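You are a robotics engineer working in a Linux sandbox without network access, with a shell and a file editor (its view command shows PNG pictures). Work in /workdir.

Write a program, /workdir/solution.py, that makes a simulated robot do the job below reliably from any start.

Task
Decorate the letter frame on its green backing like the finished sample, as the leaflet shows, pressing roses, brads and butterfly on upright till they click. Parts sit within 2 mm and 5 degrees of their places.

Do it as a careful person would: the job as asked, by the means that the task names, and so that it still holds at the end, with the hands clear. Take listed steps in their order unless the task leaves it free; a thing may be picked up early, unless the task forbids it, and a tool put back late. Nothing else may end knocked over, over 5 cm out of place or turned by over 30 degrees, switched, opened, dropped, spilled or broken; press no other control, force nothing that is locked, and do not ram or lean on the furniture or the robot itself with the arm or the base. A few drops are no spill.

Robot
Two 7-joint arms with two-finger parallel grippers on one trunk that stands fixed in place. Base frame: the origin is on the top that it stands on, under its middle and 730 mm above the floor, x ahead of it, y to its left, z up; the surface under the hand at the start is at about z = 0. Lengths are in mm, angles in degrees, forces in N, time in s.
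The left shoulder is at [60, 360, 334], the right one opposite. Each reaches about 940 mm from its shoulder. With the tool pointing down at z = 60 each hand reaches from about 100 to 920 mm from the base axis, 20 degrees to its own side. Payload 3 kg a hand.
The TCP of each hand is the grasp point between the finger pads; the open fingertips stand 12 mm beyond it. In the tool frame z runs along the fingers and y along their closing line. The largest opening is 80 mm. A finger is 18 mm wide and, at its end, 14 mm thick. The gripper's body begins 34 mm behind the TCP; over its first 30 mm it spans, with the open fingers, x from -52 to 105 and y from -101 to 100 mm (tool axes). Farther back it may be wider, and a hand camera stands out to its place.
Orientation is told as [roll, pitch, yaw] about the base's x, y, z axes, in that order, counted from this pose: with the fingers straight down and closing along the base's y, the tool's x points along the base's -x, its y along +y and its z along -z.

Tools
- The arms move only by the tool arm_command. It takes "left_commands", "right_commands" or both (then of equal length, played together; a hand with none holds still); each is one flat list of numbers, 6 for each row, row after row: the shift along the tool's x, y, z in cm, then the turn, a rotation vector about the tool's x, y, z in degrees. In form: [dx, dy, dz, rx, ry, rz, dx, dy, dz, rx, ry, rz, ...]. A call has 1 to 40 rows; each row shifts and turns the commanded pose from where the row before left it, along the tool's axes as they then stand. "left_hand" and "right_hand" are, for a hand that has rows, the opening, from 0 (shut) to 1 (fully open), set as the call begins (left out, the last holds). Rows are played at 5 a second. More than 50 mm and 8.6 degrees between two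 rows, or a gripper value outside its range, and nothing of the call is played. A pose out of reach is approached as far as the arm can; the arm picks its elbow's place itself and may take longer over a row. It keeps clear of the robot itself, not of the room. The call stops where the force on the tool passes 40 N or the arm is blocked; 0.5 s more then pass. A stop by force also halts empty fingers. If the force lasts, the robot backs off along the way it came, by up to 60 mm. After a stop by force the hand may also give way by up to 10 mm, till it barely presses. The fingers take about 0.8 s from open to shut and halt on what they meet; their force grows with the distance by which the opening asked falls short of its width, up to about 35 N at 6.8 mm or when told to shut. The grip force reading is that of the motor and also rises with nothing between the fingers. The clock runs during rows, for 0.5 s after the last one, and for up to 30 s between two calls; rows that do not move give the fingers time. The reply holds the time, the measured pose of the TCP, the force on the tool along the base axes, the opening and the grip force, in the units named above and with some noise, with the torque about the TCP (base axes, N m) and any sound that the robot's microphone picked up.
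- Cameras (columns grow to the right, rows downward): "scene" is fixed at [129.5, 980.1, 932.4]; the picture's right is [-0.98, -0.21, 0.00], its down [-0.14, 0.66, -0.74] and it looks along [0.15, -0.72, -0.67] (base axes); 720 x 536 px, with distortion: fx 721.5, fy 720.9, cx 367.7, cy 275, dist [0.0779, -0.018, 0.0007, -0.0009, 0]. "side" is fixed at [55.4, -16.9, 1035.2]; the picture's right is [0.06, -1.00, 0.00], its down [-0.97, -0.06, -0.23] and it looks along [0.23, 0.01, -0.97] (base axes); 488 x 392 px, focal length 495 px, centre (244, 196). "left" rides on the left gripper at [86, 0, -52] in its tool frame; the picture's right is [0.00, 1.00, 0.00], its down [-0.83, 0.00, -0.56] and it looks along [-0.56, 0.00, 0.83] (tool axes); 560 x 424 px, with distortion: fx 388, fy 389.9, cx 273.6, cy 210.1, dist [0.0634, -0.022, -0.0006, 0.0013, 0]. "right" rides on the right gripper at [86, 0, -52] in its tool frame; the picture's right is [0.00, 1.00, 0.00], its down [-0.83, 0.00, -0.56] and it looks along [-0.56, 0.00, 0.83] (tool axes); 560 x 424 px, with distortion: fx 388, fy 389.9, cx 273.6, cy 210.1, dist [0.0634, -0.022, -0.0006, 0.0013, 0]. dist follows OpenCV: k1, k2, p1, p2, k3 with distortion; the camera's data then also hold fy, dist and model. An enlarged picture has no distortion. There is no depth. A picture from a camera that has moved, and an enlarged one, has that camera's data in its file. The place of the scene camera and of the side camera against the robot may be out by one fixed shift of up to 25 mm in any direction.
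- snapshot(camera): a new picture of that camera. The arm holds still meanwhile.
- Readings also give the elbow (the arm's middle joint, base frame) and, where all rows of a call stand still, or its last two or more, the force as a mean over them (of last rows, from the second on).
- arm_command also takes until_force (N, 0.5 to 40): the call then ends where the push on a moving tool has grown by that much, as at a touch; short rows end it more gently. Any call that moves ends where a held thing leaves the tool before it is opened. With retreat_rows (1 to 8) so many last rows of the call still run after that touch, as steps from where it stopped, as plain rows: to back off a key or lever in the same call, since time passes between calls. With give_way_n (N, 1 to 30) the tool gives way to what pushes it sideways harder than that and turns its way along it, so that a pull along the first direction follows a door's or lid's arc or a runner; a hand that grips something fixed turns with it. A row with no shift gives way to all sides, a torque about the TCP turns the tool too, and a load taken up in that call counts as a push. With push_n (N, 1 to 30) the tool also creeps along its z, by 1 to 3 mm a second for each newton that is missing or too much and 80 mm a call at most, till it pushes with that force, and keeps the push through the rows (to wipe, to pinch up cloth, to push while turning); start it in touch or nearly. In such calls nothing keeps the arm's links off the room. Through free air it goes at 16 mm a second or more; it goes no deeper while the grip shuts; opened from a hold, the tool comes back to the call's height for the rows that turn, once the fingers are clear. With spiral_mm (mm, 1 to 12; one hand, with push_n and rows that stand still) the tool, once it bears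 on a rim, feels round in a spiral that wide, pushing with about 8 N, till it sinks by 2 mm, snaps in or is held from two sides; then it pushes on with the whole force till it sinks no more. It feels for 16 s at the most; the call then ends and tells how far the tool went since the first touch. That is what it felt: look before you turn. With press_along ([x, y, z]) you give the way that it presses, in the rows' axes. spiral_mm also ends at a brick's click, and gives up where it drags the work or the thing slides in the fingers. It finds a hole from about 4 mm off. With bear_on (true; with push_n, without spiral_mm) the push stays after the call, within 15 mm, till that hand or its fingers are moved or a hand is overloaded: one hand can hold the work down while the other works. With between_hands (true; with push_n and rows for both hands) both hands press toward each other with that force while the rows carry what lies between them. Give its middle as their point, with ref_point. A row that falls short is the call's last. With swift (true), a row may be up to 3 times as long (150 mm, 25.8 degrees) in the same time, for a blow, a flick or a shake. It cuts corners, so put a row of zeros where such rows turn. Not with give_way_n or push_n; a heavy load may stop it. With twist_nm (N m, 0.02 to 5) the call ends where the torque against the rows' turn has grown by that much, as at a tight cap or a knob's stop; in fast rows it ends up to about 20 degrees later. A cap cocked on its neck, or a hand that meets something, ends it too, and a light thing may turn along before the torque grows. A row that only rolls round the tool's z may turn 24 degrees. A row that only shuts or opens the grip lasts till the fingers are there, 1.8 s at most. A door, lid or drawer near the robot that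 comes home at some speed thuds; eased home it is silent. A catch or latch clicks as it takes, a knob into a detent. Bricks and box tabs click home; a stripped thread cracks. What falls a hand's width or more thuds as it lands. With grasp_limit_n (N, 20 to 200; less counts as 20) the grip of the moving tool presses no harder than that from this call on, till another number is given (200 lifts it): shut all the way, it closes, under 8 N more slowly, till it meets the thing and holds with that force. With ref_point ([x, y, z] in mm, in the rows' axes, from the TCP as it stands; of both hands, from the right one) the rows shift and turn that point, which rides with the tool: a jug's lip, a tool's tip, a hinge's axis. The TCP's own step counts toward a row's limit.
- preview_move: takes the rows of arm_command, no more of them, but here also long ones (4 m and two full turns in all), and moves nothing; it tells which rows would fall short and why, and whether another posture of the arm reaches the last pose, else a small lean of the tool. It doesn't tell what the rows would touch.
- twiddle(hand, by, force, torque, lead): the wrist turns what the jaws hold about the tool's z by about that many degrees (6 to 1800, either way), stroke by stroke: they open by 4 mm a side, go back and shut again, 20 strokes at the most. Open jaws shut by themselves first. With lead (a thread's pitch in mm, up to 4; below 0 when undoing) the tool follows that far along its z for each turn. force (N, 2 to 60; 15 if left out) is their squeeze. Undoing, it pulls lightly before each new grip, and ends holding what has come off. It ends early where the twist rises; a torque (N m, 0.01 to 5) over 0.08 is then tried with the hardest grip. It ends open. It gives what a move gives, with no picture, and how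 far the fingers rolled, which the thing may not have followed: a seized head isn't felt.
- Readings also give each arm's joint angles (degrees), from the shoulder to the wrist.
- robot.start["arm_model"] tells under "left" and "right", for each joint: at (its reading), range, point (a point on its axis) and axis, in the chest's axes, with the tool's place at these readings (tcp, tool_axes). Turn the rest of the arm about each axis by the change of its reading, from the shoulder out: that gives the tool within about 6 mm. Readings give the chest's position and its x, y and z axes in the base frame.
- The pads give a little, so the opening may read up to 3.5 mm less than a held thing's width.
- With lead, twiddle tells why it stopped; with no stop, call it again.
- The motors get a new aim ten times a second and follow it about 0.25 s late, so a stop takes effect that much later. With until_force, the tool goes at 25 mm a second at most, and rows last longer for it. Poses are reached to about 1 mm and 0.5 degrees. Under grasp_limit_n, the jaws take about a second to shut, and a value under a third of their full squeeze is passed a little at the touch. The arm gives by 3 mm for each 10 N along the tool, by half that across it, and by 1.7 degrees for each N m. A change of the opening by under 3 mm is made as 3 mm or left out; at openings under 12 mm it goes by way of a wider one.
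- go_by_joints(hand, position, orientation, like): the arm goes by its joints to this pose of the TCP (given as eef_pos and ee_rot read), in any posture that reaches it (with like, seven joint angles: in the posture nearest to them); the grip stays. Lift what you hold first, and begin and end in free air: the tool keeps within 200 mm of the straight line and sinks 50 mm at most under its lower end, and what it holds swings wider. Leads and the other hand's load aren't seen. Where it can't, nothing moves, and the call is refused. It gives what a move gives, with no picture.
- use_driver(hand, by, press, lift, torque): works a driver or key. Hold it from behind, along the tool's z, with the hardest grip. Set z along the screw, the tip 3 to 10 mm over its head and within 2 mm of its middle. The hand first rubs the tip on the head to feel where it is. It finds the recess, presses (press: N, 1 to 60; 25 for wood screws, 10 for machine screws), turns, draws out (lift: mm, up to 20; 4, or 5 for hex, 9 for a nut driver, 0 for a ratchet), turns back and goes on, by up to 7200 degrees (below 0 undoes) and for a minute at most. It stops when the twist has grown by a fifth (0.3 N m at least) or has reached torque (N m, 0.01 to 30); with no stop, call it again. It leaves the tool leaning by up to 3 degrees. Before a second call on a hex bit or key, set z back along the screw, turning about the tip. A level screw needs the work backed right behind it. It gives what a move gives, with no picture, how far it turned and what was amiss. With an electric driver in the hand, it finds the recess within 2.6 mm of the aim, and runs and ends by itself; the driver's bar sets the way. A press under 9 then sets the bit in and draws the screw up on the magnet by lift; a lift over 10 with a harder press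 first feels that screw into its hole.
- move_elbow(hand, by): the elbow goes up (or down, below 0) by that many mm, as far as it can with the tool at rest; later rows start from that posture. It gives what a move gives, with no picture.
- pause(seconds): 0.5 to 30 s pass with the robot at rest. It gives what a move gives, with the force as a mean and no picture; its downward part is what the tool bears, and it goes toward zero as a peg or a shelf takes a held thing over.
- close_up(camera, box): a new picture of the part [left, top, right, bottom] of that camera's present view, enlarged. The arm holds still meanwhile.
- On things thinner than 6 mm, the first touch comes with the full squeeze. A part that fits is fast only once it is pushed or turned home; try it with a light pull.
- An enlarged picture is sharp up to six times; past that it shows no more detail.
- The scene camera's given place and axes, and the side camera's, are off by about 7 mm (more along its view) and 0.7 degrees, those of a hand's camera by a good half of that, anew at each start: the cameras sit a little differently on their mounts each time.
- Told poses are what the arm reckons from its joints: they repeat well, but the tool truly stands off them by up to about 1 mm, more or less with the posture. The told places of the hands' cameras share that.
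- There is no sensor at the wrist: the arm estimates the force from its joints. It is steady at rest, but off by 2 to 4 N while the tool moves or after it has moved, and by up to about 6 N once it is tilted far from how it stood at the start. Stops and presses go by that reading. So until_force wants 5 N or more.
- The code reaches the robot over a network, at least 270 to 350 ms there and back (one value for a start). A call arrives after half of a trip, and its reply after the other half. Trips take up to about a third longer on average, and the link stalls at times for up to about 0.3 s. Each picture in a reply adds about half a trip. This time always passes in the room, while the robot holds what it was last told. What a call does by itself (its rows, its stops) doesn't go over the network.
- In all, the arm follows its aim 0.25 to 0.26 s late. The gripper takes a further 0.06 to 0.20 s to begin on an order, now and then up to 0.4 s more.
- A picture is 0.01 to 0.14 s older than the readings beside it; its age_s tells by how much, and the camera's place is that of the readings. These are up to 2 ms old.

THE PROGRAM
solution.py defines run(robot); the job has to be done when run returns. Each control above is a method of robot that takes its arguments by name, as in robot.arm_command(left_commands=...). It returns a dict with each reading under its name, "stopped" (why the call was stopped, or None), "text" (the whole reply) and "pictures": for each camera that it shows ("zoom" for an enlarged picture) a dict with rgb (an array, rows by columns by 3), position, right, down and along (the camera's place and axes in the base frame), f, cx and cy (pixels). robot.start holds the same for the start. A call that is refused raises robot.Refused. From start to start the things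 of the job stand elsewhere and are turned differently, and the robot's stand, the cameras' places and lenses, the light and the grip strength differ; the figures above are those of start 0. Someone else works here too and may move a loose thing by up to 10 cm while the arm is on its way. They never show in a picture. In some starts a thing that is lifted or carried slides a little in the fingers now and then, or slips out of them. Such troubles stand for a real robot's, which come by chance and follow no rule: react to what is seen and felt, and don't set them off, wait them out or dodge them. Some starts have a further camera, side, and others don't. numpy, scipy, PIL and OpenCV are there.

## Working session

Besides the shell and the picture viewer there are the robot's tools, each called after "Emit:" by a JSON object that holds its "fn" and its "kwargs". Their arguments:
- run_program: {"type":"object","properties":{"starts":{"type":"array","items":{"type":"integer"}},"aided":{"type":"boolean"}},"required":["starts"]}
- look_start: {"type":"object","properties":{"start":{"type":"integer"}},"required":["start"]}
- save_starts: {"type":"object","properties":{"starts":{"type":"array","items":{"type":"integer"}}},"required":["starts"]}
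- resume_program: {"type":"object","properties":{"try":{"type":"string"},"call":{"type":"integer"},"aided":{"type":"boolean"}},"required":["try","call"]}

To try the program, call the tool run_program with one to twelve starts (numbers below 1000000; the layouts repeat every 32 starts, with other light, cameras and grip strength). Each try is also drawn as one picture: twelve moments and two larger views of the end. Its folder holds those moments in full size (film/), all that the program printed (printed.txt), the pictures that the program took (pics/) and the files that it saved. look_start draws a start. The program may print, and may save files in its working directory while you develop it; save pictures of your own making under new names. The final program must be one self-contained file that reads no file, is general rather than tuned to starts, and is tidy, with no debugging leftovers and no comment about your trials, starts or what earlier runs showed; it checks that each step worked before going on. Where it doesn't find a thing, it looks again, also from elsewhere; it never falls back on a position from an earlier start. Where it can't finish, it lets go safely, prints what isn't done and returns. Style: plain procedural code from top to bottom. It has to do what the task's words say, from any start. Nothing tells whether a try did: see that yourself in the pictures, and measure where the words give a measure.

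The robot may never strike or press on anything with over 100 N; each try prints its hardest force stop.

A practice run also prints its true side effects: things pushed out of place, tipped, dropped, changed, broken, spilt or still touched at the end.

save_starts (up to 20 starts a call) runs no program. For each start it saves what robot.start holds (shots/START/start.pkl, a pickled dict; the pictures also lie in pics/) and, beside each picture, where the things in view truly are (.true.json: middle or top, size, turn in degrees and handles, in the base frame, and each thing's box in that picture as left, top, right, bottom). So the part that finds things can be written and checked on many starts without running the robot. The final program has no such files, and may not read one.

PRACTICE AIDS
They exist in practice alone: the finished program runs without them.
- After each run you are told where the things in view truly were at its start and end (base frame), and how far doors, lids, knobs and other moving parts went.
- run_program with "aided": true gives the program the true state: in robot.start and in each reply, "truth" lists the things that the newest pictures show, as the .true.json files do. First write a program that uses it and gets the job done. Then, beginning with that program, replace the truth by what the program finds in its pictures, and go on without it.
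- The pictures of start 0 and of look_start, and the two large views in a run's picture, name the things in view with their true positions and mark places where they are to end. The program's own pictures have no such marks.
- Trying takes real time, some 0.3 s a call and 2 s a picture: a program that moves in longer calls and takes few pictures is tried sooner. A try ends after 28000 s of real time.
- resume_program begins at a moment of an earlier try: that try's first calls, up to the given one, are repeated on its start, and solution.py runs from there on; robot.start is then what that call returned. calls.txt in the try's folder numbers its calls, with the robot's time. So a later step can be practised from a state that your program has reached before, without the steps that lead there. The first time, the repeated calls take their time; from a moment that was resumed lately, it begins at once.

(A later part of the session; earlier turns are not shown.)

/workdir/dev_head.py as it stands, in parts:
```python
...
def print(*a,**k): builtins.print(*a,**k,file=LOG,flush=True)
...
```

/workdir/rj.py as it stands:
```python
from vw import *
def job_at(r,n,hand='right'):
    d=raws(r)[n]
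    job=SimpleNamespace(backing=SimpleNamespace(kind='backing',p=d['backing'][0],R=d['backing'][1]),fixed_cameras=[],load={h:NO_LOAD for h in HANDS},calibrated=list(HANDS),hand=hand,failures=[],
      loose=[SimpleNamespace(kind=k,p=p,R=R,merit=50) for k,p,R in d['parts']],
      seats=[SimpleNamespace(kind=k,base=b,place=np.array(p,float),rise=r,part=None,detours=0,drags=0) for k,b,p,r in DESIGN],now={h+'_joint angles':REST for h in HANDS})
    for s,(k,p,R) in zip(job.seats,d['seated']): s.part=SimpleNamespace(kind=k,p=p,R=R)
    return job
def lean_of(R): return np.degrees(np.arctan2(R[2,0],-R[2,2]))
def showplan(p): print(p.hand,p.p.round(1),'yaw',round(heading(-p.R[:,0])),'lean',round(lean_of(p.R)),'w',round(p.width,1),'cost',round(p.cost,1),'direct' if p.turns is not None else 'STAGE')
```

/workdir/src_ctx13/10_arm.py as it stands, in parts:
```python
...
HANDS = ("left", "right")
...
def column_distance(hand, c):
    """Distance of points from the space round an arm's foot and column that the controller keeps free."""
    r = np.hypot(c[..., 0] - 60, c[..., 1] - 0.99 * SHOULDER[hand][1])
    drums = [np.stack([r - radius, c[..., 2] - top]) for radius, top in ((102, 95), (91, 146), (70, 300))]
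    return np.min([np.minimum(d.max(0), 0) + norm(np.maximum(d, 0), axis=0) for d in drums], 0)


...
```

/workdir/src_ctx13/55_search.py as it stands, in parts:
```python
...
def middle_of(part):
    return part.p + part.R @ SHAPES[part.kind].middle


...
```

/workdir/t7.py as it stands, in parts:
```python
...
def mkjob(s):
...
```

```bash
cd /workdir && grep -nE "^(plan|drag|Setback|measure|hold|settle|SEAT|ident|lay)" runs/035_start161/log.txt | sed -n '25,70p' | cut -c1-200; grep -nE "^(plan|drag|Setback|measure|hold|settle|SEAT|lay)" runs/035_start175/log.txt | sed -n '5,40p' | cut -c1-200
```

```text
71:settle frame [370.6,50.0,6.0] yaw -89.9 tilt 0.0
72:plan frame left [374.7,-10.0,19.6] yaw 0 lean 0 w 44 cost -12.8 direct
75:hold 39 frame shift [0.02,-0.07,-0.2] turn [0.0,-0.0,-0.0] s0.98 at [4.1,59.9,13.4] axis [0.003,0.0,-1.0]
82:hold 42 frame shift [-0.02,-0.01,-0.0] turn [-0.1,-0.0,-0.0] s0.94 at [4.0,59.9,13.4] axis [0.003,-0.002,-1.0]
88:measure [43, 44] frame [350.3,-204.9,14.1] yaw -90.2 tilt 0.2 s0.85 moved [-0.25,0.17,-0.15] [-0.2,0.1,-0.0]
90:SEAT frame [0.0,0.0,0.0] t 178.2 real 445 cpu 60 call 96 OK [0.0,0.0,0.0] yaw -0.2 tilt 0.0 [0.0,0.0,0.2] s0.85 
91:plan curled swirl right [166.9,-442.5,24.1] yaw -57 lean 52 w 28.5 cost 25.3 STAGE
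97:ident 45 1 [164.0,-426.0,0.0] curled swirl [165.2,-422.0,0.7] yaw -162.2 tilt 21.0 m92 s0.78 o0.07
98:plan curled swirl right [168.1,-444.3,19.8] yaw -61 lean 49 w 28.5 cost 31.9 STAGE
100:measure [45, 46] curled swirl [164.9,-422.9,3.9] yaw -161.2 tilt 23.0 s0.79 moved [-0.09,0.94,-2.52] [0.4,2.2,-0.3]
101:plan curled swirl right [167.1,-441.6,19.9] yaw -61 lean 49 w 28.7 cost 33.9 STAGE
104:hold 47 curled swirl shift [0.77,0.03,-0.2] turn [-0.9,-1.4,0.2] s0.83 at [-0.1,2.1,24.9] axis [0.736,-0.268,-0.622]
106:Setback: the curled swirl has slipped out of the fingers
112:ident 49 11 [157.0,-458.0,0.0] curled swirl [134.7,-441.0,0.3] yaw -3.5 tilt 3.0 m40 s0.51 o0.11
113:plan curled swirl right [138.5,-460.1,20.4] yaw -51 lean 52 w 12.3 cost 27.6 STAGE
117:ident 50 1 [135.0,-441.0,0.0] curled swirl [135.3,-442.3,-0.1] yaw -3.6 tilt 3.0 m32 s0.47 o0.11
118:ident 50 11 [135.0,-441.0,0.0] long swirl [136.7,-440.1,0.1] yaw -161.1 tilt 3.9 m40 s0.50 o0.11
119:Setback: the curled swirl is not where it was seen
125:ident 52 11 [51.0,-447.0,0.0] None
126:ident 53 11 [3.0,-453.0,0.0] None
127:ident 54 1 [241.0,-295.0,14.0] None
128:ident 55 11 [14.0,-436.0,0.0] pearl [20.9,-429.4,-0.0] yaw 4.1 tilt 3.3 m15 s0.61 o0.00
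129:ident 56 11 [12.0,-439.0,0.0] pearl [23.3,-423.8,8.1] yaw -10.9 tilt 97.8 m16 s0.60 o0.01
130:ident 57 1 [246.0,-287.0,14.0] None
131:ident 58 1 [232.0,-304.0,6.0] None
132:ident 59 11 [10.0,-442.0,0.0] pearl [23.2,-423.0,7.1] yaw -8.7 tilt 90.0 m17 s0.64 o0.01
133:ident 60 1 [301.0,-175.0,14.0] None
134:ident 61 1 [245.0,-124.0,14.0] None
135:ident 62 1 [255.0,-302.0,14.0] None
136:ident 63 1 [234.0,-280.0,14.0] None
137:ident 64 1 [332.0,-301.0,14.0] None
138:ident 65 1 [253.0,-235.0,22.0] None
139:ident 66 1 [235.0,-224.0,14.0] None
140:ident 67 1 [252.0,-267.0,22.0] None
141:ident 68 1 [253.0,-217.0,22.0] None
142:ident 69 1 [235.0,-138.0,14.0] None
143:ident 70 1 [361.0,-302.0,14.0] None
144:ident 71 1 [301.0,-239.0,14.0] None
145:ident 72 1 [234.0,-194.0,14.0] None
146:ident 73 1 [271.0,-190.0,22.0] None
147:ident 74 1 [253.0,-179.0,22.0] None
151:ident 76 11 [-6.0,-422.0,0.0] pearl [-28.7,-430.7,7.0] yaw 169.1 tilt 90.4 m18 s0.63 o0.02
152:ident 77 11 [-10.0,-417.0,0.0] pearl [-28.7,-430.7,7.2] yaw 168.4 tilt 91.6 m15 s0.57 o0.02
153:ident 78 11 [-9.0,-424.0,0.0] pearl [1.4,-419.1,-0.1] yaw 8.7 tilt 6.6 m15 s0.58 o0.03
154:ident 79 11 [-13.0,-419.0,0.0] pearl [-28.5,-430.5,7.5] yaw 170.4 tilt 93.6 m15 s0.57 o0.03
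155:ident 80 11 [-15.0,-421.0,0.0] None
81:hold 44 frame shift [0.09,-0.08,-0.11] turn [0.2,-0.0,-0.0] s0.82 at [0.0,80.9,12.9] axis [0.005,0.003,-1.0]
88:hold 47 frame shift [0.13,0.0,-0.02] turn [0.1,0.0,-0.0] s0.86 at [0.1,80.9,12.9] axis [0.005,0.004,-1.0]
94:measure [48, 49] frame [350.1,-204.8,13.6] yaw -90.2 tilt 0.4 s0.86 moved [-0.31,0.24,-0.51] [0.5,0.1,-0.0]
96:SEAT frame [0.0,0.0,0.0] t 201.5 real 509 cpu 77 call 103 OK [0.0,0.0,0.0] yaw -0.1 tilt 0.0 [0.0,0.0,0.1] s0.86 
97:drag curled swirl [168.8,-281.8,-0.1] yaw -171.6 tilt 1.6 left [170.7,-282.1,10.0] [2.1,0.2,14.8] yaw 5 lean 45 cost 5.4 shift [0.0,30.0,0.0]
110:plan curled swirl left [164.4,-278.8,19.4] yaw 35 lean 49 w 58.1 cost 99.6 STAGE
114:plan curled swirl left [163.0,-283.6,20.1] yaw 6 lean 45 w 55.3 cost 105.8 STAGE
118:plan curled swirl left [166.4,-277.4,20.9] yaw 35 lean 49 w 57.9 cost 66.0 STAGE
122:plan curled swirl left [166.5,-277.4,20.9] yaw 35 lean 49 w 58.0 cost 30.7 STAGE
124:measure [53, 54] curled swirl [169.7,-282.7,3.3] yaw -169.5 tilt 23.1 s0.78 moved [-0.23,-0.36,-0.96] [0.1,0.7,-0.3]
125:plan curled swirl left [164.9,-279.2,19.4] yaw 35 lean 49 w 58.3 cost 58.2 STAGE
128:hold 55 curled swirl shift [0.53,0.13,-1.13] turn [-1.2,-0.0,-1.5] s0.81 at [-12.8,-4.3,8.8] axis [0.928,0.101,-0.36]
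131:hold 56 curled swirl shift [0.19,-0.02,-0.19] turn [0.5,-0.6,0.6] s0.82 at [-12.7,-4.4,8.6] axis [0.93,0.113,-0.349]
132:lay [290.7,-35.7,23.9] yaw 0 lean 52 tilt 19
140:plan curled swirl left [293.9,-24.9,27.7] yaw -65 lean 34 w 12.3 cost 24.9 STAGE
144:plan curled swirl left [298.1,-25.1,22.5] yaw -76 lean -1 w 12.3 cost 1.7 direct
148:plan curled swirl left [298.9,-24.9,21.3] yaw -76 lean -1 w 12.3 cost -13.7 direct
150:measure [58, 59] curled swirl [292.7,-40.1,6.1] yaw 149.9 tilt 0.8 s0.88 moved [0.08,-0.11,-0.3] [-0.1,0.1,-0.0]
151:settle curled swirl [292.6,-40.0,6.1] yaw 150.0 tilt 0.0
152:plan curled swirl left [299.1,-25.0,21.1] yaw -76 lean 0 w 12.3 cost -22.7 direct
155:hold 60 curled swirl shift [-0.02,0.08,-0.18] turn [-0.0,-0.2,-0.2] s0.82 at [-12.6,-9.8,14.2] axis [-0.0,-0.001,-1.0]
163:hold 63 curled swirl shift [-0.02,-0.12,0.05] turn [0.1,-0.1,-0.2] s0.82 at [-12.7,-9.9,14.3] axis [0.002,0.001,-1.0]
169:measure [64, 65] curled swirl [421.3,-139.8,20.7] yaw -89.5 tilt 1.4 s0.80 moved [0.66,1.44,-1.29] [1.1,-0.5,0.6]
171:SEAT curled swirl [-65.0,70.0,8.0] t 365.7 real 748 cpu 141 call 164 OK [0.0,0.0,0.0] yaw 0.5 tilt 0.0 [0.0,0.0,0.5] s0.80 
172:plan long swirl right [387.2,-458.2,23.9] yaw -30 lean 44 w 12.6 cost 19.2 STAGE
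179:plan long swirl right [387.5,-458.0,23.8] yaw -31 lean 47 w 12.6 cost 10.7 STAGE
181:measure [66, 67] long swirl [388.5,-449.5,6.3] yaw -113.9 tilt 1.6 s0.90 moved [0.06,-0.26,0.42] [-0.9,-0.6,0.0]
182:settle long swirl [388.6,-449.3,6.0] yaw -113.9 tilt 0.0
183:plan long swirl right [387.2,-458.1,23.9] yaw -30 lean 45 w 12.6 cost 4.2 STAGE
186:hold 68 long swirl shift [0.08,-0.06,0.12] turn [0.4,-0.8,0.3] s0.95 at [-9.9,8.3,14.8] axis [0.719,0.007,-0.695]
189:hold 69 long swirl shift [-0.1,0.02,-0.02] turn [-1.0,-0.5,-0.9] s0.91 at [-10.0,8.4,14.8] axis [0.725,-0.016,-0.689]
190:lay [357.6,-45.8,23.9] yaw 30 lean 46 tilt 1
199:plan long swirl left [347.0,-50.7,21.3] yaw 20 lean 0 w 13 cost 2.3 direct
205:plan long swirl left [347.0,-50.8,20.7] yaw 20 lean -1 w 13 cost -6.7 direct
207:measure [70, 71] long swirl [349.9,-40.5,5.5] yaw -54.1 tilt 0.5 s0.85 moved [0.05,0.03,-0.24] [-0.1,0.3,0.1]
208:settle long swirl [349.7,-40.7,5.9] yaw -54.0 tilt 0.0
```

```bash
cd /workdir && cat > t32.py <<'EOF'
from t7 import *
np.random.seed(0)
for s in range(32):
    job=mkjob(s)
    for p in job.loose:
        m=middle_of(p); d=min(column_distance(h,m) for h in HANDS)
        if d<50 or m[0]<150: print(s,p.kind,m.round(),'r',round(d+102),'tilt',p.tilt)
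EOF
python3 t32.py; grep -h LOOSE runs/03[35]_start*/log.txt | grep -oE "\('pearl', '\[[-0-9.,]+\]', [0-9]+, [0-9]+\)" | sort -u | awk -F"[][,]" '{x=$3;y=$4; if (y<0) y=-y; r=sqrt((x-60)^2+(y-356)^2); if (r<150) print $0, r}'
```

```text
0 curled swirl [ 197. -359.   11.] r 137 tilt 11
0 teal rose [ 157. -256.    9.] r 140 tilt 0
1 curled swirl [ 162. -424.   11.] r 123 tilt 25
1 teal rose [ 179. -348.   15.] r 119 tilt 0
1 teal rose [ 160. -256.   12.] r 142 tilt 64
1 steel brad [ 120. -147.    5.] r 218 tilt 0
2 teal rose [ 155. -286.   12.] r 118 tilt 62
3 cream rose [ 179. -274.   18.] r 145 tilt 0
3 pearl [128. -38.   7.] r 326 tilt 98
7 pink rose [ 159. -273.   10.] r 129 tilt 0
7 butterfly [180. 449.  12.] r 151 tilt 0
9 butterfly [177. 280.  12.] r 140 tilt 0
10 collar [ 195. -295.   10.] r 149 tilt 0
11 steel brad [ 58. -53.   5.] r 303 tilt 0
11 pearl [164. 269.   8.] r 136 tilt 0
12 pink rose [ 184. -328.   16.] r 127 tilt 0
13 curled swirl [ 158. -264.    5.] r 135 tilt 11
13 pink rose [ 155. -425.   10.] r 117 tilt 0
13 pearl [147.  10.   7.] r 357 tilt 137
15 curled swirl [ 168. -283.   11.] r 131 tilt 25
15 teal rose [ 156. -457.    9.] r 139 tilt 0
16 butterfly [182. 331.  12.] r 125 tilt 0
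17 teal rose [ 178. -306.   15.] r 128 tilt 0
18 teal rose [ 190. -319.   15.] r 135 tilt 0
18 steel brad [155. 280.   5.] r 122 tilt 0
20 steel brad [159. 432.   5.] r 125 tilt 0
21 butterfly [196. 345.  12.] r 137 tilt 0
22 teal rose [ 207. -322.   15.] r 151 tilt 0
22 teal rose [ 186. -379.    9.] r 128 tilt 0
22 steel brad [159. 275.   5.] r 128 tilt 0
23 cream rose [ 156. -250.   14.] r 143 tilt 38
23 teal rose [ 189. -392.   15.] r 134 tilt 0
23 butterfly [192. 288.  12.] r 149 tilt 0
24 collar [ 199. -346.   10.] r 139 tilt 0
24 butterfly [176. 292.  12.] r 133 tilt 0
24 steel brad [140.  -9.   5.] r 356 tilt 180
25 pink rose [ 160. -451.   10.] r 138 tilt 0
26 collar [ 183. -280.    4.] r 145 tilt 5
26 butterfly [180. 413.  12.] r 133 tilt 0
26 steel brad [203. 346.  11.] r 143 tilt 0
27 butterfly [201. 396.  12.] r 146 tilt 0
28 butterfly [200. 337.  12.] r 141 tilt 0
29 teal rose [ 174. -300.   15.] r 127 tilt 0
30 steel brad [174. 434.  11.] r 138 tilt 0
31 teal rose [ 199. -299.   15.] r 150 tilt 0
31 pearl [129.   9.   7.] r 354 tilt 98
('pearl', '[163.0,302.0,1.0]', 28, 30) 116.297
('pearl', '[164.0,268.0,0.0]', 1, 27) 136.235
```

```bash
cd /workdir && sed -n '97,130p' runs/035_start175/log.txt | cut -c1-230; grep -n "^drag" runs/03[45]_*/log.txt | cut -c1-220
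```

```text
drag curled swirl [168.8,-281.8,-0.1] yaw -171.6 tilt 1.6 left [170.7,-282.1,10.0] [2.1,0.2,14.8] yaw 5 lean 45 cost 5.4 shift [0.0,30.0,0.0]
  [104] t209.1 go_ r [480.1,-267.2,374.5] [-3.8,3.4,44.4] F[0.6,0.8,0.6] o47.8/0.1 [-4,-23,16,135,1,68,-34]  
  [105] t211.1 go_ r [339.8,-360.7,608.3] [0.0,-0.3,0.1] F[0.5,0.2,-0.8] o47.8/0.0 [0,-42,-0,115,0,107,-0]  
  [106] t213.5 go_ l [370.6,224.5,549.5] [1.2,8.5,-12.6] F[-0.2,-0.3,-1.0] o80.0/0.0 [10,-31,9,115,4,104,6]  
  [107] t215.7 go_ l [413.6,-57.6,374.9] [-6.0,21.7,-11.6] F[-0.9,0.1,-0.7] o80.0/0.2 [24,8,21,102,14,86,32]  
  [108] t218.6 go_ l [233.4,-276.0,134.5] [0.1,45.2,5.1] F[-1.1,-0.6,-2.7] o80.0/0.1 [45,46,25,88,26,68,56]  
  [109] t219.6 arm l [233.3,-276.0,134.5] [0.1,45.2,5.1] F[-1.1,-0.7,-2.6] o80.0/0.0   
ident 50 1 [169.0,-282.0,0.0] curled swirl [169.3,-282.3,1.3] yaw -171.6 tilt 22.2 m105 s0.81 o0.05
  [111] t222.6 arm l [189.0,-281.1,71.7] [-0.1,44.8,5.0] F[-0.1,-0.9,-2.1] o0.0/30.7  {'left_hand': 0.0} 
  [112] t224.8 arm l [174.8,-282.2,47.8] [-0.1,44.8,5.0] F[-0.6,-1.4,-1.8] o0.0/29.9  {'until_force': 8.0} left hand out of reach, approached as far as the arm can: row 7 (row 7: the arm would meet the robot's body; short by 5.0 m
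  [113] t226.9 arm l [194.2,-280.5,93.9] [-0.1,44.8,5.0] F[0.6,0.1,-1.0] o0.0/30.0   
  [114] t229.0 arm l [194.0,-280.6,93.7] [-0.1,44.8,4.9] F[0.8,-1.3,-1.9] o49.5/0.0  {'left_hand': 0.62} 
  [115] t231.2 arm l [225.4,-278.1,134.1] [-0.1,44.8,4.9] F[0.2,-0.8,-2.4] o49.5/0.1   
plan curled swirl left [164.4,-278.8,19.4] yaw 35 lean 49 w 58.1 cost 99.6 STAGE
  [116] t239.9 go_ l [208.5,-231.7,126.1] [-6.1,48.9,35.3] F[-1.3,-1.3,-1.1] o49.5/0.1 [12,47,59,124,29,18,68]  
  [117] t241.0 arm l [208.9,-232.1,125.4] [-6.1,48.9,35.4] F[-1.5,-1.0,-1.5] o49.5/0.0   
ident 51 1 [167.0,-283.0,0.0] curled swirl [168.9,-283.4,0.7] yaw -169.3 tilt 12.1 m54 s0.57 o0.03
plan curled swirl left [163.0,-283.6,20.1] yaw 6 lean 45 w 55.3 cost 105.8 STAGE
  [119] t254.6 go_ l [221.2,-265.9,129.1] [-5.7,44.7,5.7] F[0.1,-0.1,-1.8] o49.5/0.0 [45,41,24,98,34,59,51]  
  [120] t255.7 arm l [221.3,-265.8,129.2] [-5.7,44.8,5.8] F[0.1,0.0,-1.8] o49.5/0.2   
ident 52 1 [168.0,-283.0,0.0] curled swirl [169.0,-282.8,0.7] yaw -170.6 tilt 11.3 m58 s0.59 o0.03
plan curled swirl left [166.4,-277.4,20.9] yaw 35 lean 49 w 57.9 cost 66.0 STAGE
  [122] t270.4 go_ l [210.3,-230.6,127.5] [-6.1,48.8,35.5] F[0.3,-0.3,-1.5] o49.5/0.0 [12,47,59,124,30,18,68]  
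  [123] t271.4 arm l [210.3,-230.7,127.1] [-6.0,48.9,35.4] F[0.4,-0.3,-1.5] o49.5/0.0   
ident 53 1 [168.0,-283.0,0.0] curled swirl [168.9,-283.2,0.6] yaw -169.2 tilt 12.1 m55 s0.58 o0.03
plan curled swirl left [166.5,-277.4,20.9] yaw 35 lean 49 w 58.0 cost 30.7 STAGE
  [125] t280.9 arm l [178.8,-263.4,60.7] [-6.0,48.9,35.4] F[-0.4,0.1,-0.7] o66.5/0.0  {'left_hand': 0.84} 
measure [53, 54] curled swirl [169.7,-282.7,3.3] yaw -169.5 tilt 23.1 s0.78 moved [-0.23,-0.36,-0.96] [0.1,0.7,-0.3]
plan curled swirl left [164.9,-279.2,19.4] yaw 35 lean 49 w 58.3 cost 58.2 STAGE
  [127] t296.6 arm l [165.0,-279.7,19.8] [-6.1,48.6,35.3] F[1.6,-0.2,1.6] o66.5/0.0  {'until_force': 8.0, 'left_hand': 0.84} 
  [128] t299.4 arm l [164.6,-278.6,19.3] [-6.3,48.7,35.0] F[0.0,-0.3,-0.8] o57.5/22.9  {'grasp_limit_n': 25, 'left_hand': 0.64} 
hold 55 curled swirl shift [0.53,0.13,-1.13] turn [-1.2,-0.0,-1.5] s0.81 at [-12.8,-4.3,8.8] axis [0.928,0.101,-0.36]
  [130] t302.4 arm l [202.9,-237.7,133.5] [-6.3,48.7,35.0] F[-0.7,0.0,-1.9] o57.5/23.2   
  [131] t303.5 arm l [202.9,-237.8,133.4] [-6.3,48.7,35.0] F[-0.7,0.0,-1.9] o57.5/22.9   
runs/034_start143/log.txt:1:drag curled swirl [168.7,-280.4,0.6] yaw -172.3 tilt 21.5 left [168.9,-281.3,14.7] [3.1,0.3,14.7] yaw 6 lean 49 cost 3.4 shift [-0.1,30.0,0.0]
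runs/035_start161/log.txt:382:drag long swirl [139.8,-451.0,0.3] yaw -141.1 tilt 15.2 right [135.1,-452.2,13.5] [3.6,-2.6,14.3] yaw -36 lean 54 cost 7.3 shift [-0.0,-30.0,0.0]
runs/035_start161/log.txt:1310:drag curled swirl [136.4,-459.0,-0.2] yaw -4.0 tilt 1.4 right [134.3,-458.2,9.9] [0.5,-4.4,14.3] yaw -83 lean 54 cost 5.6 shift [15.1,-25.9,0.0]
runs/035_start175/log.txt:97:drag curled swirl [168.8,-281.8,-0.1] yaw -171.6 tilt 1.6 left [170.7,-282.1,10.0] [2.1,0.2,14.8] yaw 5 lean 45 cost 5.4 shift [0.0,30.0,0.0]
runs/035_start186/log.txt:414:drag pearl [161.4,304.2,0.3] yaw 8.2 tilt 14.9 right [163.3,303.7,15.4] [3.2,-3.0,14.3] yaw -44 lean 54 cost 14.8 shift [0.1,-30.0,0.0]
```

```bash
cd /workdir && cat t30.py; cat exp_keep.py; OMP_NUM_THREADS=1 python3 t30.py | cut -c1-200 | head -70; sed -n '414,425p' runs/035_start186/log.txt | cut -c1-330
```

```text
from vw import *
out=pickle.load(open('runs/036_start186/probes.pkl','rb')); C=np.array([60,356.4,0])
for hand,ang,dyaw,lean,z,side,op,r in out:
    if r is None or 20<op<30 and z>22: continue
    o=turn(2,ang)[:,0]; R=tool_axes(ang+dyaw,lean); p=C+r*o+z*UP+side*R[:,1]
    balls=np.r_[TOOL_BALLS,[(7,0,s*(op/2+6),0,13) for s in(-1,0,1)]]
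    g=column_distance('left',p+balls[:,1:4]@R.T)-balls[:,4]; k=g.argmin()
    print(ang,dyaw,lean,z,side,op,r,'~' if r%2.5==0 else ' ','gap',g[k].round(1),balls[k,1:])

def _run(robot):
    job=new_job(robot); job.backing.p=np.array([350.,95,14]); job.calibrated=list(HANDS)
    C=np.array([60,356.4,0]); out=[]
    def rows_for(p0,R0,p,R,step,n):
        rows=[np.r_[R0.T@(p-p0)/10,twist_of(R0.T@R)]]+[np.r_[R.T@step/10,0,0,0]]*n
        return [float(v) for r in rows for v in r]
    def first_short(hand,p,R,step,n=39):
        p0,R0=job.aim[hand]
        t=robot.preview_move(**{hand+'_commands':rows_for(p0,R0,p,R,step,n)})['text']
        m=re.search(r'row (\d+): ([^;)]*)',t)
        if not out: print(t)
        return (int(m.group(1))-1,m.group(2)) if m else (None,t[-80:])
    def probe(hand,ang,dyaw,lean,z,side=0.0):
        o=turn(2,ang)[:,0]; R=tool_axes(ang+dyaw,lean); off=side*R[:,1]
        k,why=first_short(hand,C+190*o+z*UP+off,R,-2.5*o)
        if not k: r=None
        else:
            r0=190-2.5*(k-1)
            k2,why=first_short(hand,C+(r0+.5)*o+z*UP+off,R,-0.25*o,16)
            r=r0+.5-0.25*(k2-1) if k2 else r0
        out.append((hand,ang,dyaw,lean,z,side,opening_now(job,hand),r)); print('PROBE',out[-1],why[:50])
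    hand='right'; R=tool_axes(-26,30); p=C+230*turn(2,-26)[:,0]+110*UP
    go_to(job,hand,p,R,best_posture(job,hand,p,R,REST)[0])
    for op in (0,23,80):
        play(job,hand,[STILL]*6,op)
        if op<80:
            for lean,z in ((54,22),(54,30),(54,40),(54,47),(54,55),(54,70),(45,22),(50,22),(58,26),(62,32),(70,42),(25,22),(0,20),(-11,20),(-22,21)):
                probe(hand,-26,0,lean,z)
            for dyaw in (-45,-30,-15,15,30,45): probe(hand,-26,dyaw,54,22)
            for ang in (-60,-45,-10,10): probe(hand,ang,0,54,22)
        else:
            for lean,z in ((54,22),(45,22),(35,22),(25,22),(0,20),(-11,20),(-22,21),(-26,22)):
                for dyaw in (0,15,26,40): probe(hand,-26,dyaw,lean,z,-47)
    pickle.dump(out,open('probes.pkl','wb'))
    park(job,hand)
-26 0 54 22 0.0 0.0 117.5 ~ gap -1.0 [ 87.   0. -54.  20.]
-26 0 54 30 0.0 0.0 117.25   gap -1.2 [ 87.   0. -54.  20.]
-26 0 54 40 0.0 0.0 117.0   gap -1.5 [ 87.   0. -54.  20.]
-26 0 54 47 0.0 0.0 115.5   gap -2.7 [ 87.   0. -54.  20.]
-26 0 54 55 0.0 0.0 115.25   gap 0.1 [ 87.   0. -54.  20.]
-26 0 54 70 0.0 0.0 115.25   gap 0.3 [ 0.  0.  0. 13.]
-26 0 45 22 0.0 0.0 132.75   gap -1.6 [ 87.   0. -54.  20.]
-26 0 50 22 0.0 0.0 124.0   gap -1.6 [ 87.   0. -54.  20.]
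-26 0 58 26 0.0 0.0 110.0 ~ gap -5.0 [ 0.  0.  0. 13.]
-26 0 62 32 0.0 0.0 115.0 ~ gap -0.0 [ 0.  0.  0. 13.]
-26 0 70 42 0.0 0.0 114.5   gap -0.5 [ 0.  0.  0. 13.]
-26 0 25 22 0.0 0.0 169.75   gap -2.7 [ 87.   0. -54.  20.]
-26 -45 54 22 0.0 0.0 120.0 ~ gap 0.8 [ 0. -6.  0. 13.]
-26 -30 54 22 0.0 0.0 119.75   gap 1.9 [ 0. -6.  0. 13.]
-26 -15 54 22 0.0 0.0 119.0   gap 0.8 [ 87.   0. -54.  20.]
-26 15 54 22 0.0 0.0 119.0   gap 0.8 [ 87.   0. -54.  20.]
-26 30 54 22 0.0 0.0 119.75   gap 1.9 [ 0.  6.  0. 13.]
-26 45 54 22 0.0 0.0 120.0 ~ gap 0.8 [ 0.  6.  0. 13.]
-60 0 54 22 0.0 0.0 114.5   gap -4.0 [ 87.   0. -54.  20.]
-45 0 54 22 0.0 0.0 116.75   gap -1.7 [ 87.   0. -54.  20.]
-10 0 54 22 0.0 0.0 117.5 ~ gap -1.0 [ 87.   0. -54.  20.]
-26 0 54 22 0.0 22.9 117.5 ~ gap -1.0 [ 87.   0. -54.  20.]
-26 0 45 22 0.0 22.9 132.75   gap -1.6 [ 87.   0. -54.  20.]
-26 0 50 22 0.0 22.9 124.0   gap -1.6 [ 87.   0. -54.  20.]
-26 0 25 22 0.0 22.9 169.75   gap -2.7 [ 87.   0. -54.  20.]
-26 -45 54 22 0.0 22.9 120.0 ~ gap -6.6 [  0.   -17.45   0.    13.  ]
-26 -30 54 22 0.0 22.9 119.75   gap -3.0 [  0.   -17.45   0.    13.  ]
-26 -15 54 22 0.0 22.9 119.0   gap 0.7 [  0.   -17.45   0.    13.  ]
-26 15 54 22 0.0 22.9 119.0   gap 0.7 [ 0.   17.45  0.   13.  ]
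-26 30 54 22 0.0 22.9 119.75   gap -3.0 [ 0.   17.45  0.   13.  ]
-26 45 54 22 0.0 22.9 120.0 ~ gap -6.6 [ 0.   17.45  0.   13.  ]
-60 0 54 22 0.0 22.9 114.5   gap -4.0 [ 87.   0. -54.  20.]
-45 0 54 22 0.0 22.9 116.75   gap -1.7 [ 87.   0. -54.  20.]
-10 0 54 22 0.0 22.9 117.5 ~ gap -1.0 [ 87.   0. -54.  20.]
-26 0 54 22 -47 80.0 110.0 ~ gap -5.0 [ 0. 46.  0. 13.]
-26 15 54 22 -47 80.0 102.5 ~ gap -12.2 [ 0. 46.  0. 13.]
-26 26 54 22 -47 80.0 102.5 ~ gap -12.1 [ 0. 46.  0. 13.]
-26 40 54 22 -47 80.0 105.25   gap -9.1 [ 0. 46.  0. 13.]
-26 0 45 22 -47 80.0 127.5 ~ gap 3.3 [ 87.   0. -54.  20.]
-26 15 45 22 -47 80.0 112.5 ~ gap -2.2 [ 0. 46.  0. 13.]
-26 26 45 22 -47 80.0 105.0 ~ gap -9.6 [ 0. 46.  0. 13.]
-26 40 45 22 -47 80.0 110.0 ~ gap -4.4 [ 0. 46.  0. 13.]
-26 0 35 22 -47 80.0 142.5 ~ gap 1.5 [ 87.   0. -54.  20.]
-26 15 35 22 -47 80.0 127.5 ~ gap 4.2 [ 87.   0. -54.  20.]
-26 26 35 22 -47 80.0 113.75   gap -0.8 [ 0. 46.  0. 13.]
-26 40 35 22 -47 80.0 113.75   gap -0.6 [ 0. 46.  0. 13.]
-26 0 25 22 -47 80.0 162.25   gap -1.0 [ 87.   0. -54.  20.]
-26 15 25 22 -47 80.0 142.5 ~ gap -0.3 [ 87.   0. -54.  20.]
-26 26 25 22 -47 80.0 125.0 ~ gap -0.8 [ 87.   0. -54.  20.]
-26 40 25 22 -47 80.0 121.25   gap -1.3 [  0.  80. -58.  25.]
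-26 15 0 20 -47 80.0 175.0 ~ gap 1.5 [ 87.   0. -54.  20.]
-26 26 0 20 -47 80.0 142.5 ~ gap -5.1 [ 87.   0. -54.  20.]
-26 40 0 20 -47 80.0 140.75   gap -4.8 [  0.  80. -58.  25.]
-26 15 -11 20 -47 80.0 182.5 ~ gap 2.0 [ 87.   0. -54.  20.]
-26 26 -11 20 -47 80.0 147.5 ~ gap -4.4 [ 87.   0. -54.  20.]
-26 40 -11 20 -47 80.0 153.5   gap -1.9 [  0.  80. -58.  25.]
-26 26 -22 21 -47 80.0 163.25   gap -2.7 [  0.  80. -98.  25.]
-26 40 -22 21 -47 80.0 168.25   gap -1.1 [  0.  80. -98.  25.]
-26 26 -26 22 -47 80.0 169.0   gap -4.1 [  0.  80. -98.  25.]
-26 40 -26 22 -47 80.0 173.5   gap -2.0 [  0.  80. -98.  25.]
drag pearl [161.4,304.2,0.3] yaw 8.2 tilt 14.9 right [163.3,303.7,15.4] [3.2,-3.0,14.3] yaw -44 lean 54 cost 14.8 shift [0.1,-30.0,0.0]
  [368] t698.4 go_ r [216.0,253.1,133.7] [0.1,53.8,-43.5] F[0.0,0.9,0.6] o18.6/0.0 [17,46,55,118,43,24,62]  
  [369] t699.5 arm r [216.0,253.0,133.6] [0.2,53.9,-43.4] F[0.0,1.0,0.7] o18.6/0.0   
ident 131 1 [163.0,304.0,0.0] pearl [163.9,303.9,1.3] yaw 11.1 tilt 29.3 m32 s0.91 o0.04
  [371] t702.5 arm r [178.6,287.7,70.1] [0.2,53.9,-43.4] F[1.3,-0.3,1.2] o0.0/25.4  {'right_hand': 0.0} 
  [372] t704.8 arm r [165.7,299.2,47.0] [0.2,53.9,-43.4] F[1.8,0.3,0.6] o0.0/25.6  {'until_force': 8.0} right hand out of reach, approached as far as the arm can: row 7 (row 7: the arm would meet the robot's body; short by 5.0 mm and 0.0 degrees) 
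  [373] t706.9 arm r [182.5,283.4,91.2] [0.2,53.9,-43.4] F[0.3,0.1,1.1] o0.0/25.7   
  [374] t709.0 arm r [182.5,283.4,91.1] [0.2,53.9,-43.4] F[0.3,0.2,1.2] o50.5/0.1  {'right_hand': 0.62} 
  [375] t710.5 arm r [208.8,258.2,133.0] [0.2,53.9,-43.4] F[0.0,0.7,-0.1] o50.5/0.0   
plan pearl left [166.8,302.4,22.7] yaw -26 lean 54 w 14 cost 93.7 STAGE
  [376] t714.6 go_ r [467.9,13.8,336.7] [15.3,14.8,-2.2] F[0.6,1.3,0.2] o50.5/0.0 [8,2,29,117,22,65,31]  
  [377] t717.8 go_ r [340.9,-359.7,608.3] [-0.1,-0.1,-0.1] F[1.6,-0.5,0.3] o50.5/0.0 [-0,-42,0,115,0,107,0]  
```

```bash
cd /workdir && ls runs | wc -l; grep -HE "Setback: the .* (has slipped|has slid)" runs/0[23]*/log.txt | sed 's/runs.//; s/.log.txt:Setback: the / /' ; cat src/42_shapes.py
```

```text
95
020_start70 curled swirl has slipped out of the fingers
020_start70 letter has slid in the fingers
020_start71 cream rose has slipped out of the fingers
020_start77 collar has slid in the fingers
030_start70 cream rose has slid in the fingers
030_start71 frame has slid in the fingers
030_start71 frame has slipped out of the fingers
032_start129 curled swirl has slipped out of the fingers
032_start130 collar has slid in the fingers
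032_start130 collar has slid in the fingers
032_start130 collar has slid in the fingers
032_start130 collar has slid in the fingers
032_start130 collar has slid in the fingers
032_start130 collar has slid in the fingers
032_start130/log.txt:<run_path>.Setback: the collar has slid in the fingers
032_start143 curled swirl has slipped out of the fingers
032_start151 long swirl has slid in the fingers
032_start151 long swirl has slipped out of the fingers
032_start151 letter has slipped out of the fingers
032_start151 butterfly has slipped out of the fingers
032_start151 butterfly has slipped out of the fingers
032_start71 frame has slipped out of the fingers
033_start129 curled swirl has slipped out of the fingers
033_start129 butterfly has slipped out of the fingers
033_start151 letter has slipped out of the fingers
033_start159 pink rose has slipped out of the fingers
033_start168 letter has slid in the fingers
033_start170 frame has slipped out of the fingers
035_start161 curled swirl has slipped out of the fingers
035_start174 pearl has slipped out of the fingers
035_start176 collar has slipped out of the fingers
035_start179 letter has slipped out of the fingers
035_start179 teal rose has slipped out of the fingers
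035_start179 teal rose has slipped out of the fingers
035_start182 collar has slipped out of the fingers
035_start182 pearl has slipped out of the fingers
035_start189 curled swirl has slipped out of the fingers
035_start189 collar has slipped out of the fingers
035_start189 collar has slipped out of the fingers
HOLE = ring(circle(2.55), 0, 0.8)


def spline(points, count):
    """Points on a smooth curve through the given ones."""
    run = np.r_[0, np.cumsum(norm(np.diff(np.array(points)[:, :2], axis=0), axis=1))]
    return CubicSpline(run, points, bc_type="natural")(np.linspace(0, run[-1], count))


def stroke(path):
    """The outline of a pen stroke with round ends, along rows of u, v and half its width."""
    path = spline(path, 36)
    index = np.r_[0:36, [35] * 5, 35:-1:-1, [0] * 5]
    angle = np.radians(heading(np.gradient(path[:, :2], axis=0).T)[index] + np.r_[[-90] * 36, -60:90:30, [90] * 36, 120:270:30])
    return path[index, :2] + path[index, 2:] * np.c_[np.cos(angle), np.sin(angle)]


def at_heights(outline, *heights):
    return [np.c_[outline, np.full(len(outline), float(z))] for z in heights]


def mirrored(half, factor=(-1, 1)):
    return np.r_[half, np.array(half)[::-1] * factor]


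def turned_solid(profile, u=0.0, v=0.0):
    """Points on a round body with these pairs of radius and height."""
    return np.concatenate([at_heights(circle(radius, u, v, 28), z)[0] for radius, z in profile])


def shape_of(lumps=(), sheets=(), top=(), under=()):
    """A part's form: convex lumps and flat sheets, with the lines that show from above and from below."""
    pieces = list(lumps) + list(sheets)
    ends = np.cumsum([len(piece) for piece in pieces])
    cloud = np.concatenate(pieces)
    walls = [np.linspace(a, b, int(norm(b - a) / 1.5) + 1, endpoint=False) for piece in pieces for a, b in zip(piece, np.roll(piece, -1, 0))]
    return SimpleNamespace(
        cloud=cloud, walls=np.concatenate(walls), pieces=[(slice(end - len(piece), end), i < len(lumps)) for i, (piece, end) in enumerate(zip(pieces, ends))],
        top=np.concatenate([np.zeros((0, 6)), *top]), under=np.concatenate([np.zeros((0, 6)), *under]),
        middle=np.array([0, 0, cloud[:, 2].max() / 2]), radius=norm(cloud[:, :2], axis=1).max())


def foot_lines(radius):
    return [ring(circle(radius), 0), HOLE]


def rose_shape(petals, stem):
    rims = [spline(np.reshape(petal, (-1, 3)), 12) for petal in petals]
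    root = turned_solid([(stem - 2, 7.5)])[::4]
    heart = turned_solid([(stem - 2, 7.5), (4, np.max(rims, (0, 1))[2])])
    lumps = [np.r_[rim, root] for rim in rims] + [heart, turned_solid([(stem, 0), (stem, 7.5)])]
    return shape_of(lumps, top=[with_tangents(rim)[1:-1] for rim in rims], under=foot_lines(stem))


def brad_shape(strokes):
    body = turned_solid([(8.9, 0), (8.9, 5), (8.9, 9.6), (8.2, 10.3), (6, 10.9)])
    lines = [ring(stroke(np.c_[path, [0.74] * len(path)]), 11.2, 0.7) for path in strokes]
    return shape_of([body], top=lines, under=foot_lines(8.9))


def swirl_shape(path, sockets):
    outline = stroke(path)
    return shape_of([turned_solid([(4.8, 0), (4.8, 6)], *socket) for socket in sockets],
                    at_heights(outline, 5.7, 8, 10), [ring(outline, 10)])


def make_shapes():
    """The forms of all kinds of parts; each has its origin on its underside, the backing on its top."""
    border = np.r_[rectangle(163.7, 203.7)[[0, 1, 2, 3, 0]], rectangle(76, 112, 0, 4)[[0, 1, 2, 3, 0]]]
    holes = [ring(circle(3.3, *peg), 7.5) for peg in FRAME_HOLES]
    letter, eye = mirrored(LETTER_HALF), mirrored(LETTER_EYE)[1:]
    wings = [spline(np.reshape(wing, (-1, 2)), 32) * (side, 1) for wing in WINGS for side in (1, -1)]
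    body = np.concatenate(at_heights(stroke([(0, -8.8, 3.4), (0, 8.8, 3.4)])[::3], 8, 12.7))
    leaves = [mirrored(LEAF, (1, -1, 1)) @ turn(2, 72 * i).T for i in range(5)]
    dome = [(7, 0), (7, 4)] + [(7 * np.cos(a), 8.2 + 7.2 * np.sin(a)) for a in np.linspace(0, 1.5, 8)]
    bow = np.radians(np.linspace(-3, 314, 12))
    return {
        "backing": shape_of([], at_heights(rectangle(179.7, 219.7), 0), [BACKING_LINES]),
        "frame": shape_of([], at_heights(border, 0, 8), [ring(border[:4], 7.5, 3), ring(border[5:9], 7.5, 2)] + holes),
        "curled swirl": swirl_shape(CURLED_PATH, [(-9, 8), (6, -20)]),
        "long swirl": swirl_shape(LONG_PATH, [(7.5, 15), (-2, -24)]),
        "letter": shape_of([turned_solid([(5, 0), (5, 6)], *foot) for foot in [(0, 36), (-19, -33), (19, -38)]],
                           at_heights(np.r_[letter, letter[:1], eye, eye[:1]], 6.2, 10, 13.5),
                           [ring(letter, 13.5, 2), ring(eye, 13.5, 2)]),
        "butterfly": shape_of([np.concatenate(at_heights(wing, 5, 11.2)) for wing in wings] + [body, turned_solid([(8.2, 0), (8.2, 6)])],
                              top=[ring(0.94 * wing + 0.06 * wing.mean(0), 11.3) for wing in wings], under=foot_lines(8.2)),
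        "collar": shape_of(leaves + [turned_solid([(8, 0), (8.9, 8)])], top=[ring(circle(8.9), 8), ring(circle(2.55), 8, 0.8)]),
        "pearl": shape_of([turned_solid(dome)], under=foot_lines(7)),
        "brass brad": brad_shape([[(-2.9, 4.5), (-2.9, -4.6)], circle(2.8, 0, -1.75, 12)[np.r_[7:12, 0:6]]]),
        "steel brad": brad_shape([[(-3.1, 0), (3.1, 0)], np.c_[3.1 * np.cos(bow), 3.6 * np.sin(bow)]]),
        "teal rose": rose_shape(TEAL_PETALS, 7.3),
        "pink rose": rose_shape(PINK_PETALS, 7.3),
        "cream rose": rose_shape(CREAM_PETALS, 7.3)}
```

```bash
cd /workdir && cat t31.py; OMP_NUM_THREADS=1 python3 t31.py 2>&1 | tail -30 | cut -c1-200; grep -nE "^(plan|drag|Setback|measure|hold|settle|SEAT|lay)" runs/034_start143/log.txt | head -24 | cut -c1-200
```

```text
from rj import *
for r,n,p in (('035_start161',47,None),('033_start129',None,None),('035_start175',None,None)):
    L=raws(r)
    log=open(rundir(r)+'/log.txt').read().split('\n')
    k=[i for i,l in enumerate(log) if l.startswith('hold') and 'curled' in l][0]
    print('\n'.join(l[:170] for l in log[k-9:k+4]))
    n=int(log[k].split()[1]); job=job_at(r,n); part=loose_of(job,'curled swirl')[0]; tcp,R=L[n]['tool']
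    pts=SHAPES[part.kind].walls@part.R.T+part.p
    print(desc(part),'pinch',[a.round(2) for a in pinch(pts,tcp[None],R)],'lift',lift_for(job,tcp,R,28))
    for g in (usual_grips,grips_by_form):
        pl=cheapest_plan(job,part,job.seats[1],g(job,part)); showplan(pl); print('   pinch',[a.round(2) for a in pinch(pts,pl.p[None],pl.R)])
  [108] t233.4 arm r [168.9,-466.9,84.7] [11.8,48.3,-61.3] F[-1.5,-0.5,-0.5] o19.4/0.0   stopped in row 5 (right hand): the held thing left the tool; the commanded pose i
Setback: the curled swirl has slipped out of the fingers
  [109] t235.3 arm r [168.8,-466.8,84.5] [11.8,48.3,-61.3] F[-2.8,1.2,1.2] o27.4/0.0  {'right_hand': 0.34} 
curled swirl [ 164.5 -423.     3.8] yaw -161.2 tilt 23.0 pinch [array([0.01], dtype=float32), array([28.66], dtype=float32), array([2.1], dtype=float32), array([0.11], dtype=float32)] lift 0
right [ 160.4 -410.7   22.7] yaw -27 lean 54 w 12.3 cost 155.4 STAGE
   pinch [array([-1.77], dtype=float32), array([13.86], dtype=float32), array([-0.38], dtype=float32), array([0.5], dtype=float32)]
right [ 165.1 -442.8   19.6] yaw -80 lean 52 w 27.1 cost 46.1 STAGE
   pinch [array([0.], dtype=float32), array([27.14], dtype=float32), array([2.99], dtype=float32), array([0.17], dtype=float32)]
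  [100] t187.5 go_ r [149.7,-509.5,123.7] [12.7,51.2,-80.2] F[0.8,-0.8,1.0] o49.6/0.2 [25,76,-85,157,58,118,-49]  
  [101] t188.6 arm r [149.6,-509.4,123.7] [12.6,51.3,-80.3] F[1.1,-0.8,1.1] o49.6/0.1   
ident 46 1 [162.0,-424.0,0.0] curled swirl [164.0,-422.7,0.6] yaw -162.4 tilt 19.9 m83 s0.73 o0.08
plan curled swirl right [164.3,-440.3,19.5] yaw -80 lean 52 w 27.2 cost 69.9 STAGE
  [103] t197.6 arm r [159.3,-459.0,59.8] [12.8,51.2,-80.1] F[-2.0,-0.7,1.0] o36.0/0.1  {'right_hand': 0.45} 
measure [46, 47] curled swirl [163.9,-423.1,2.9] yaw -161.5 tilt 22.4 s0.75 moved [-0.12,-0.59,1.96] [-0.9,-1.1,0.1]
plan curled swirl right [164.4,-442.9,19.6] yaw -80 lean 52 w 27.2 cost 35.9 STAGE
  [105] t208.4 arm r [165.0,-442.0,20.1] [12.8,51.1,-80.1] F[1.2,-2.3,1.9] o36.0/0.0  {'until_force': 8.0, 'right_hand': 0.45} 
  [106] t211.2 arm r [165.0,-442.0,20.1] [12.8,51.1,-80.1] F[1.1,-2.3,2.0] o25.6/23.6  {'grasp_limit_n': 25, 'right_hand': 0.25} 
hold 48 curled swirl shift [0.67,-0.31,-0.54] turn [0.8,-0.5,-1.4] s0.76 at [-0.5,-3.1,24.9] axis [0.668,-0.226,-0.709]
  [108] t214.3 arm r [152.2,-500.2,133.8] [12.8,51.1,-80.1] F[0.1,-1.7,1.0] o25.6/23.2   
  [109] t215.5 arm r [152.2,-500.2,133.7] [12.8,51.1,-80.1] F[0.0,-1.8,1.0] o25.6/23.6   
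hold 49 curled swirl shift [-2.98,0.34,1.54] turn [-3.3,-14.2,-4.8] s0.87 at [-4.1,-2.3,25.4] axis [0.797,-0.323,-0.511]
curled swirl [ 164.5 -423.1    3. ] yaw -161.5 tilt 22.4 pinch [array([-0.02], dtype=float32), array([27.17], dtype=float32), array([1.99], dtype=float32), array([0.15], dtype=float32)] lift 0
Traceback (most recent call last):
  File "/workdir/t31.py", line 11, in <module>
    pl=cheapest_plan(job,part,job.seats[1],g(job,part)); showplan(pl); print('   pinch',[a.round(2) for a in pinch(pts,pl.p[None],pl.R)])
                                                         ~~~~~~~~^^^^
  File "/workdir/rj.py", line 10, in showplan
    def showplan(p): print(p.hand,p.p.round(1),'yaw',round(heading(-p.R[:,0])),'lean',round(lean_of(p.R)),'w',round(p.width,1),'cost',round(p.cost,1),'direct' if p.turns is not None else 'STAGE')
                           ^^^^^^
AttributeError: 'types.SimpleNamespace' object has no attribute 'hand'
1:drag curled swirl [168.7,-280.4,0.6] yaw -172.3 tilt 21.5 left [168.9,-281.3,14.7] [3.1,0.3,14.7] yaw 6 lean 49 cost 3.4 shift [-0.1,30.0,0.0]
13:plan curled swirl left [162.2,-251.8,19.5] yaw 26 lean 45 w 58.8 cost 44.7 STAGE
17:plan curled swirl left [169.7,-283.3,20.5] yaw 45 lean 49 w 25.9 cost 42.6 STAGE
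19:measure [2, 3] curled swirl [172.7,-268.8,4.0] yaw -177.6 tilt 23.4 s0.84 moved [1.0,0.47,3.12] [7.4,-11.2,0.1]
20:plan curled swirl left [170.5,-281.4,20.6] yaw 41 lean 49 w 26.0 cost 33.4 STAGE
23:hold 4 curled swirl shift [0.09,-0.06,-0.42] turn [0.2,1.5,1.5] s0.87 at [-19.0,8.4,2.1] axis [0.879,0.184,-0.44]
26:hold 5 curled swirl shift [0.25,0.11,-0.11] turn [0.8,-0.0,0.3] s0.85 at [-18.7,8.5,2.0] axis [0.878,0.195,-0.437]
27:lay [219.1,-49.8,25.0] yaw 0 lean 52 tilt 16
35:plan curled swirl left [237.0,-25.0,25.5] yaw -90 lean 14 w 12.3 cost 24.9 STAGE
39:plan curled swirl left [240.3,-28.5,21.2] yaw -94 lean 0 w 12.3 cost -3.2 direct
41:measure [6, 7] curled swirl [229.7,-41.1,5.7] yaw 131.8 tilt 1.0 s0.88 moved [0.26,-0.23,-0.56] [-0.5,-0.4,0.1]
42:settle curled swirl [229.6,-40.8,5.9] yaw 131.9 tilt 0.0
43:plan curled swirl left [240.4,-28.6,20.9] yaw -94 lean 0 w 12.3 cost -12.5 direct
46:hold 8 curled swirl shift [-0.01,0.07,-0.52] turn [-0.0,-0.1,-0.1] s0.74 at [-13.0,-9.9,14.3] axis [0.003,0.005,-1.0]
54:hold 11 curled swirl shift [0.01,-0.08,-0.02] turn [0.0,-0.1,-0.1] s0.79 at [-13.0,-10.0,14.3] axis [0.005,0.006,-1.0]
63:measure [12, 13] curled swirl [424.8,-136.9,23.8] yaw -88.4 tilt 2.2 s0.89 moved [-0.29,0.31,0.57] [-0.0,2.0,1.0]
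65:SEAT curled swirl [-65.0,70.0,8.0] t 420.6 real 537 cpu 43 call 54 OK [0.0,0.0,0.0] yaw 0.9 tilt 0.0 [0.0,0.0,0.9] s0.88 
```

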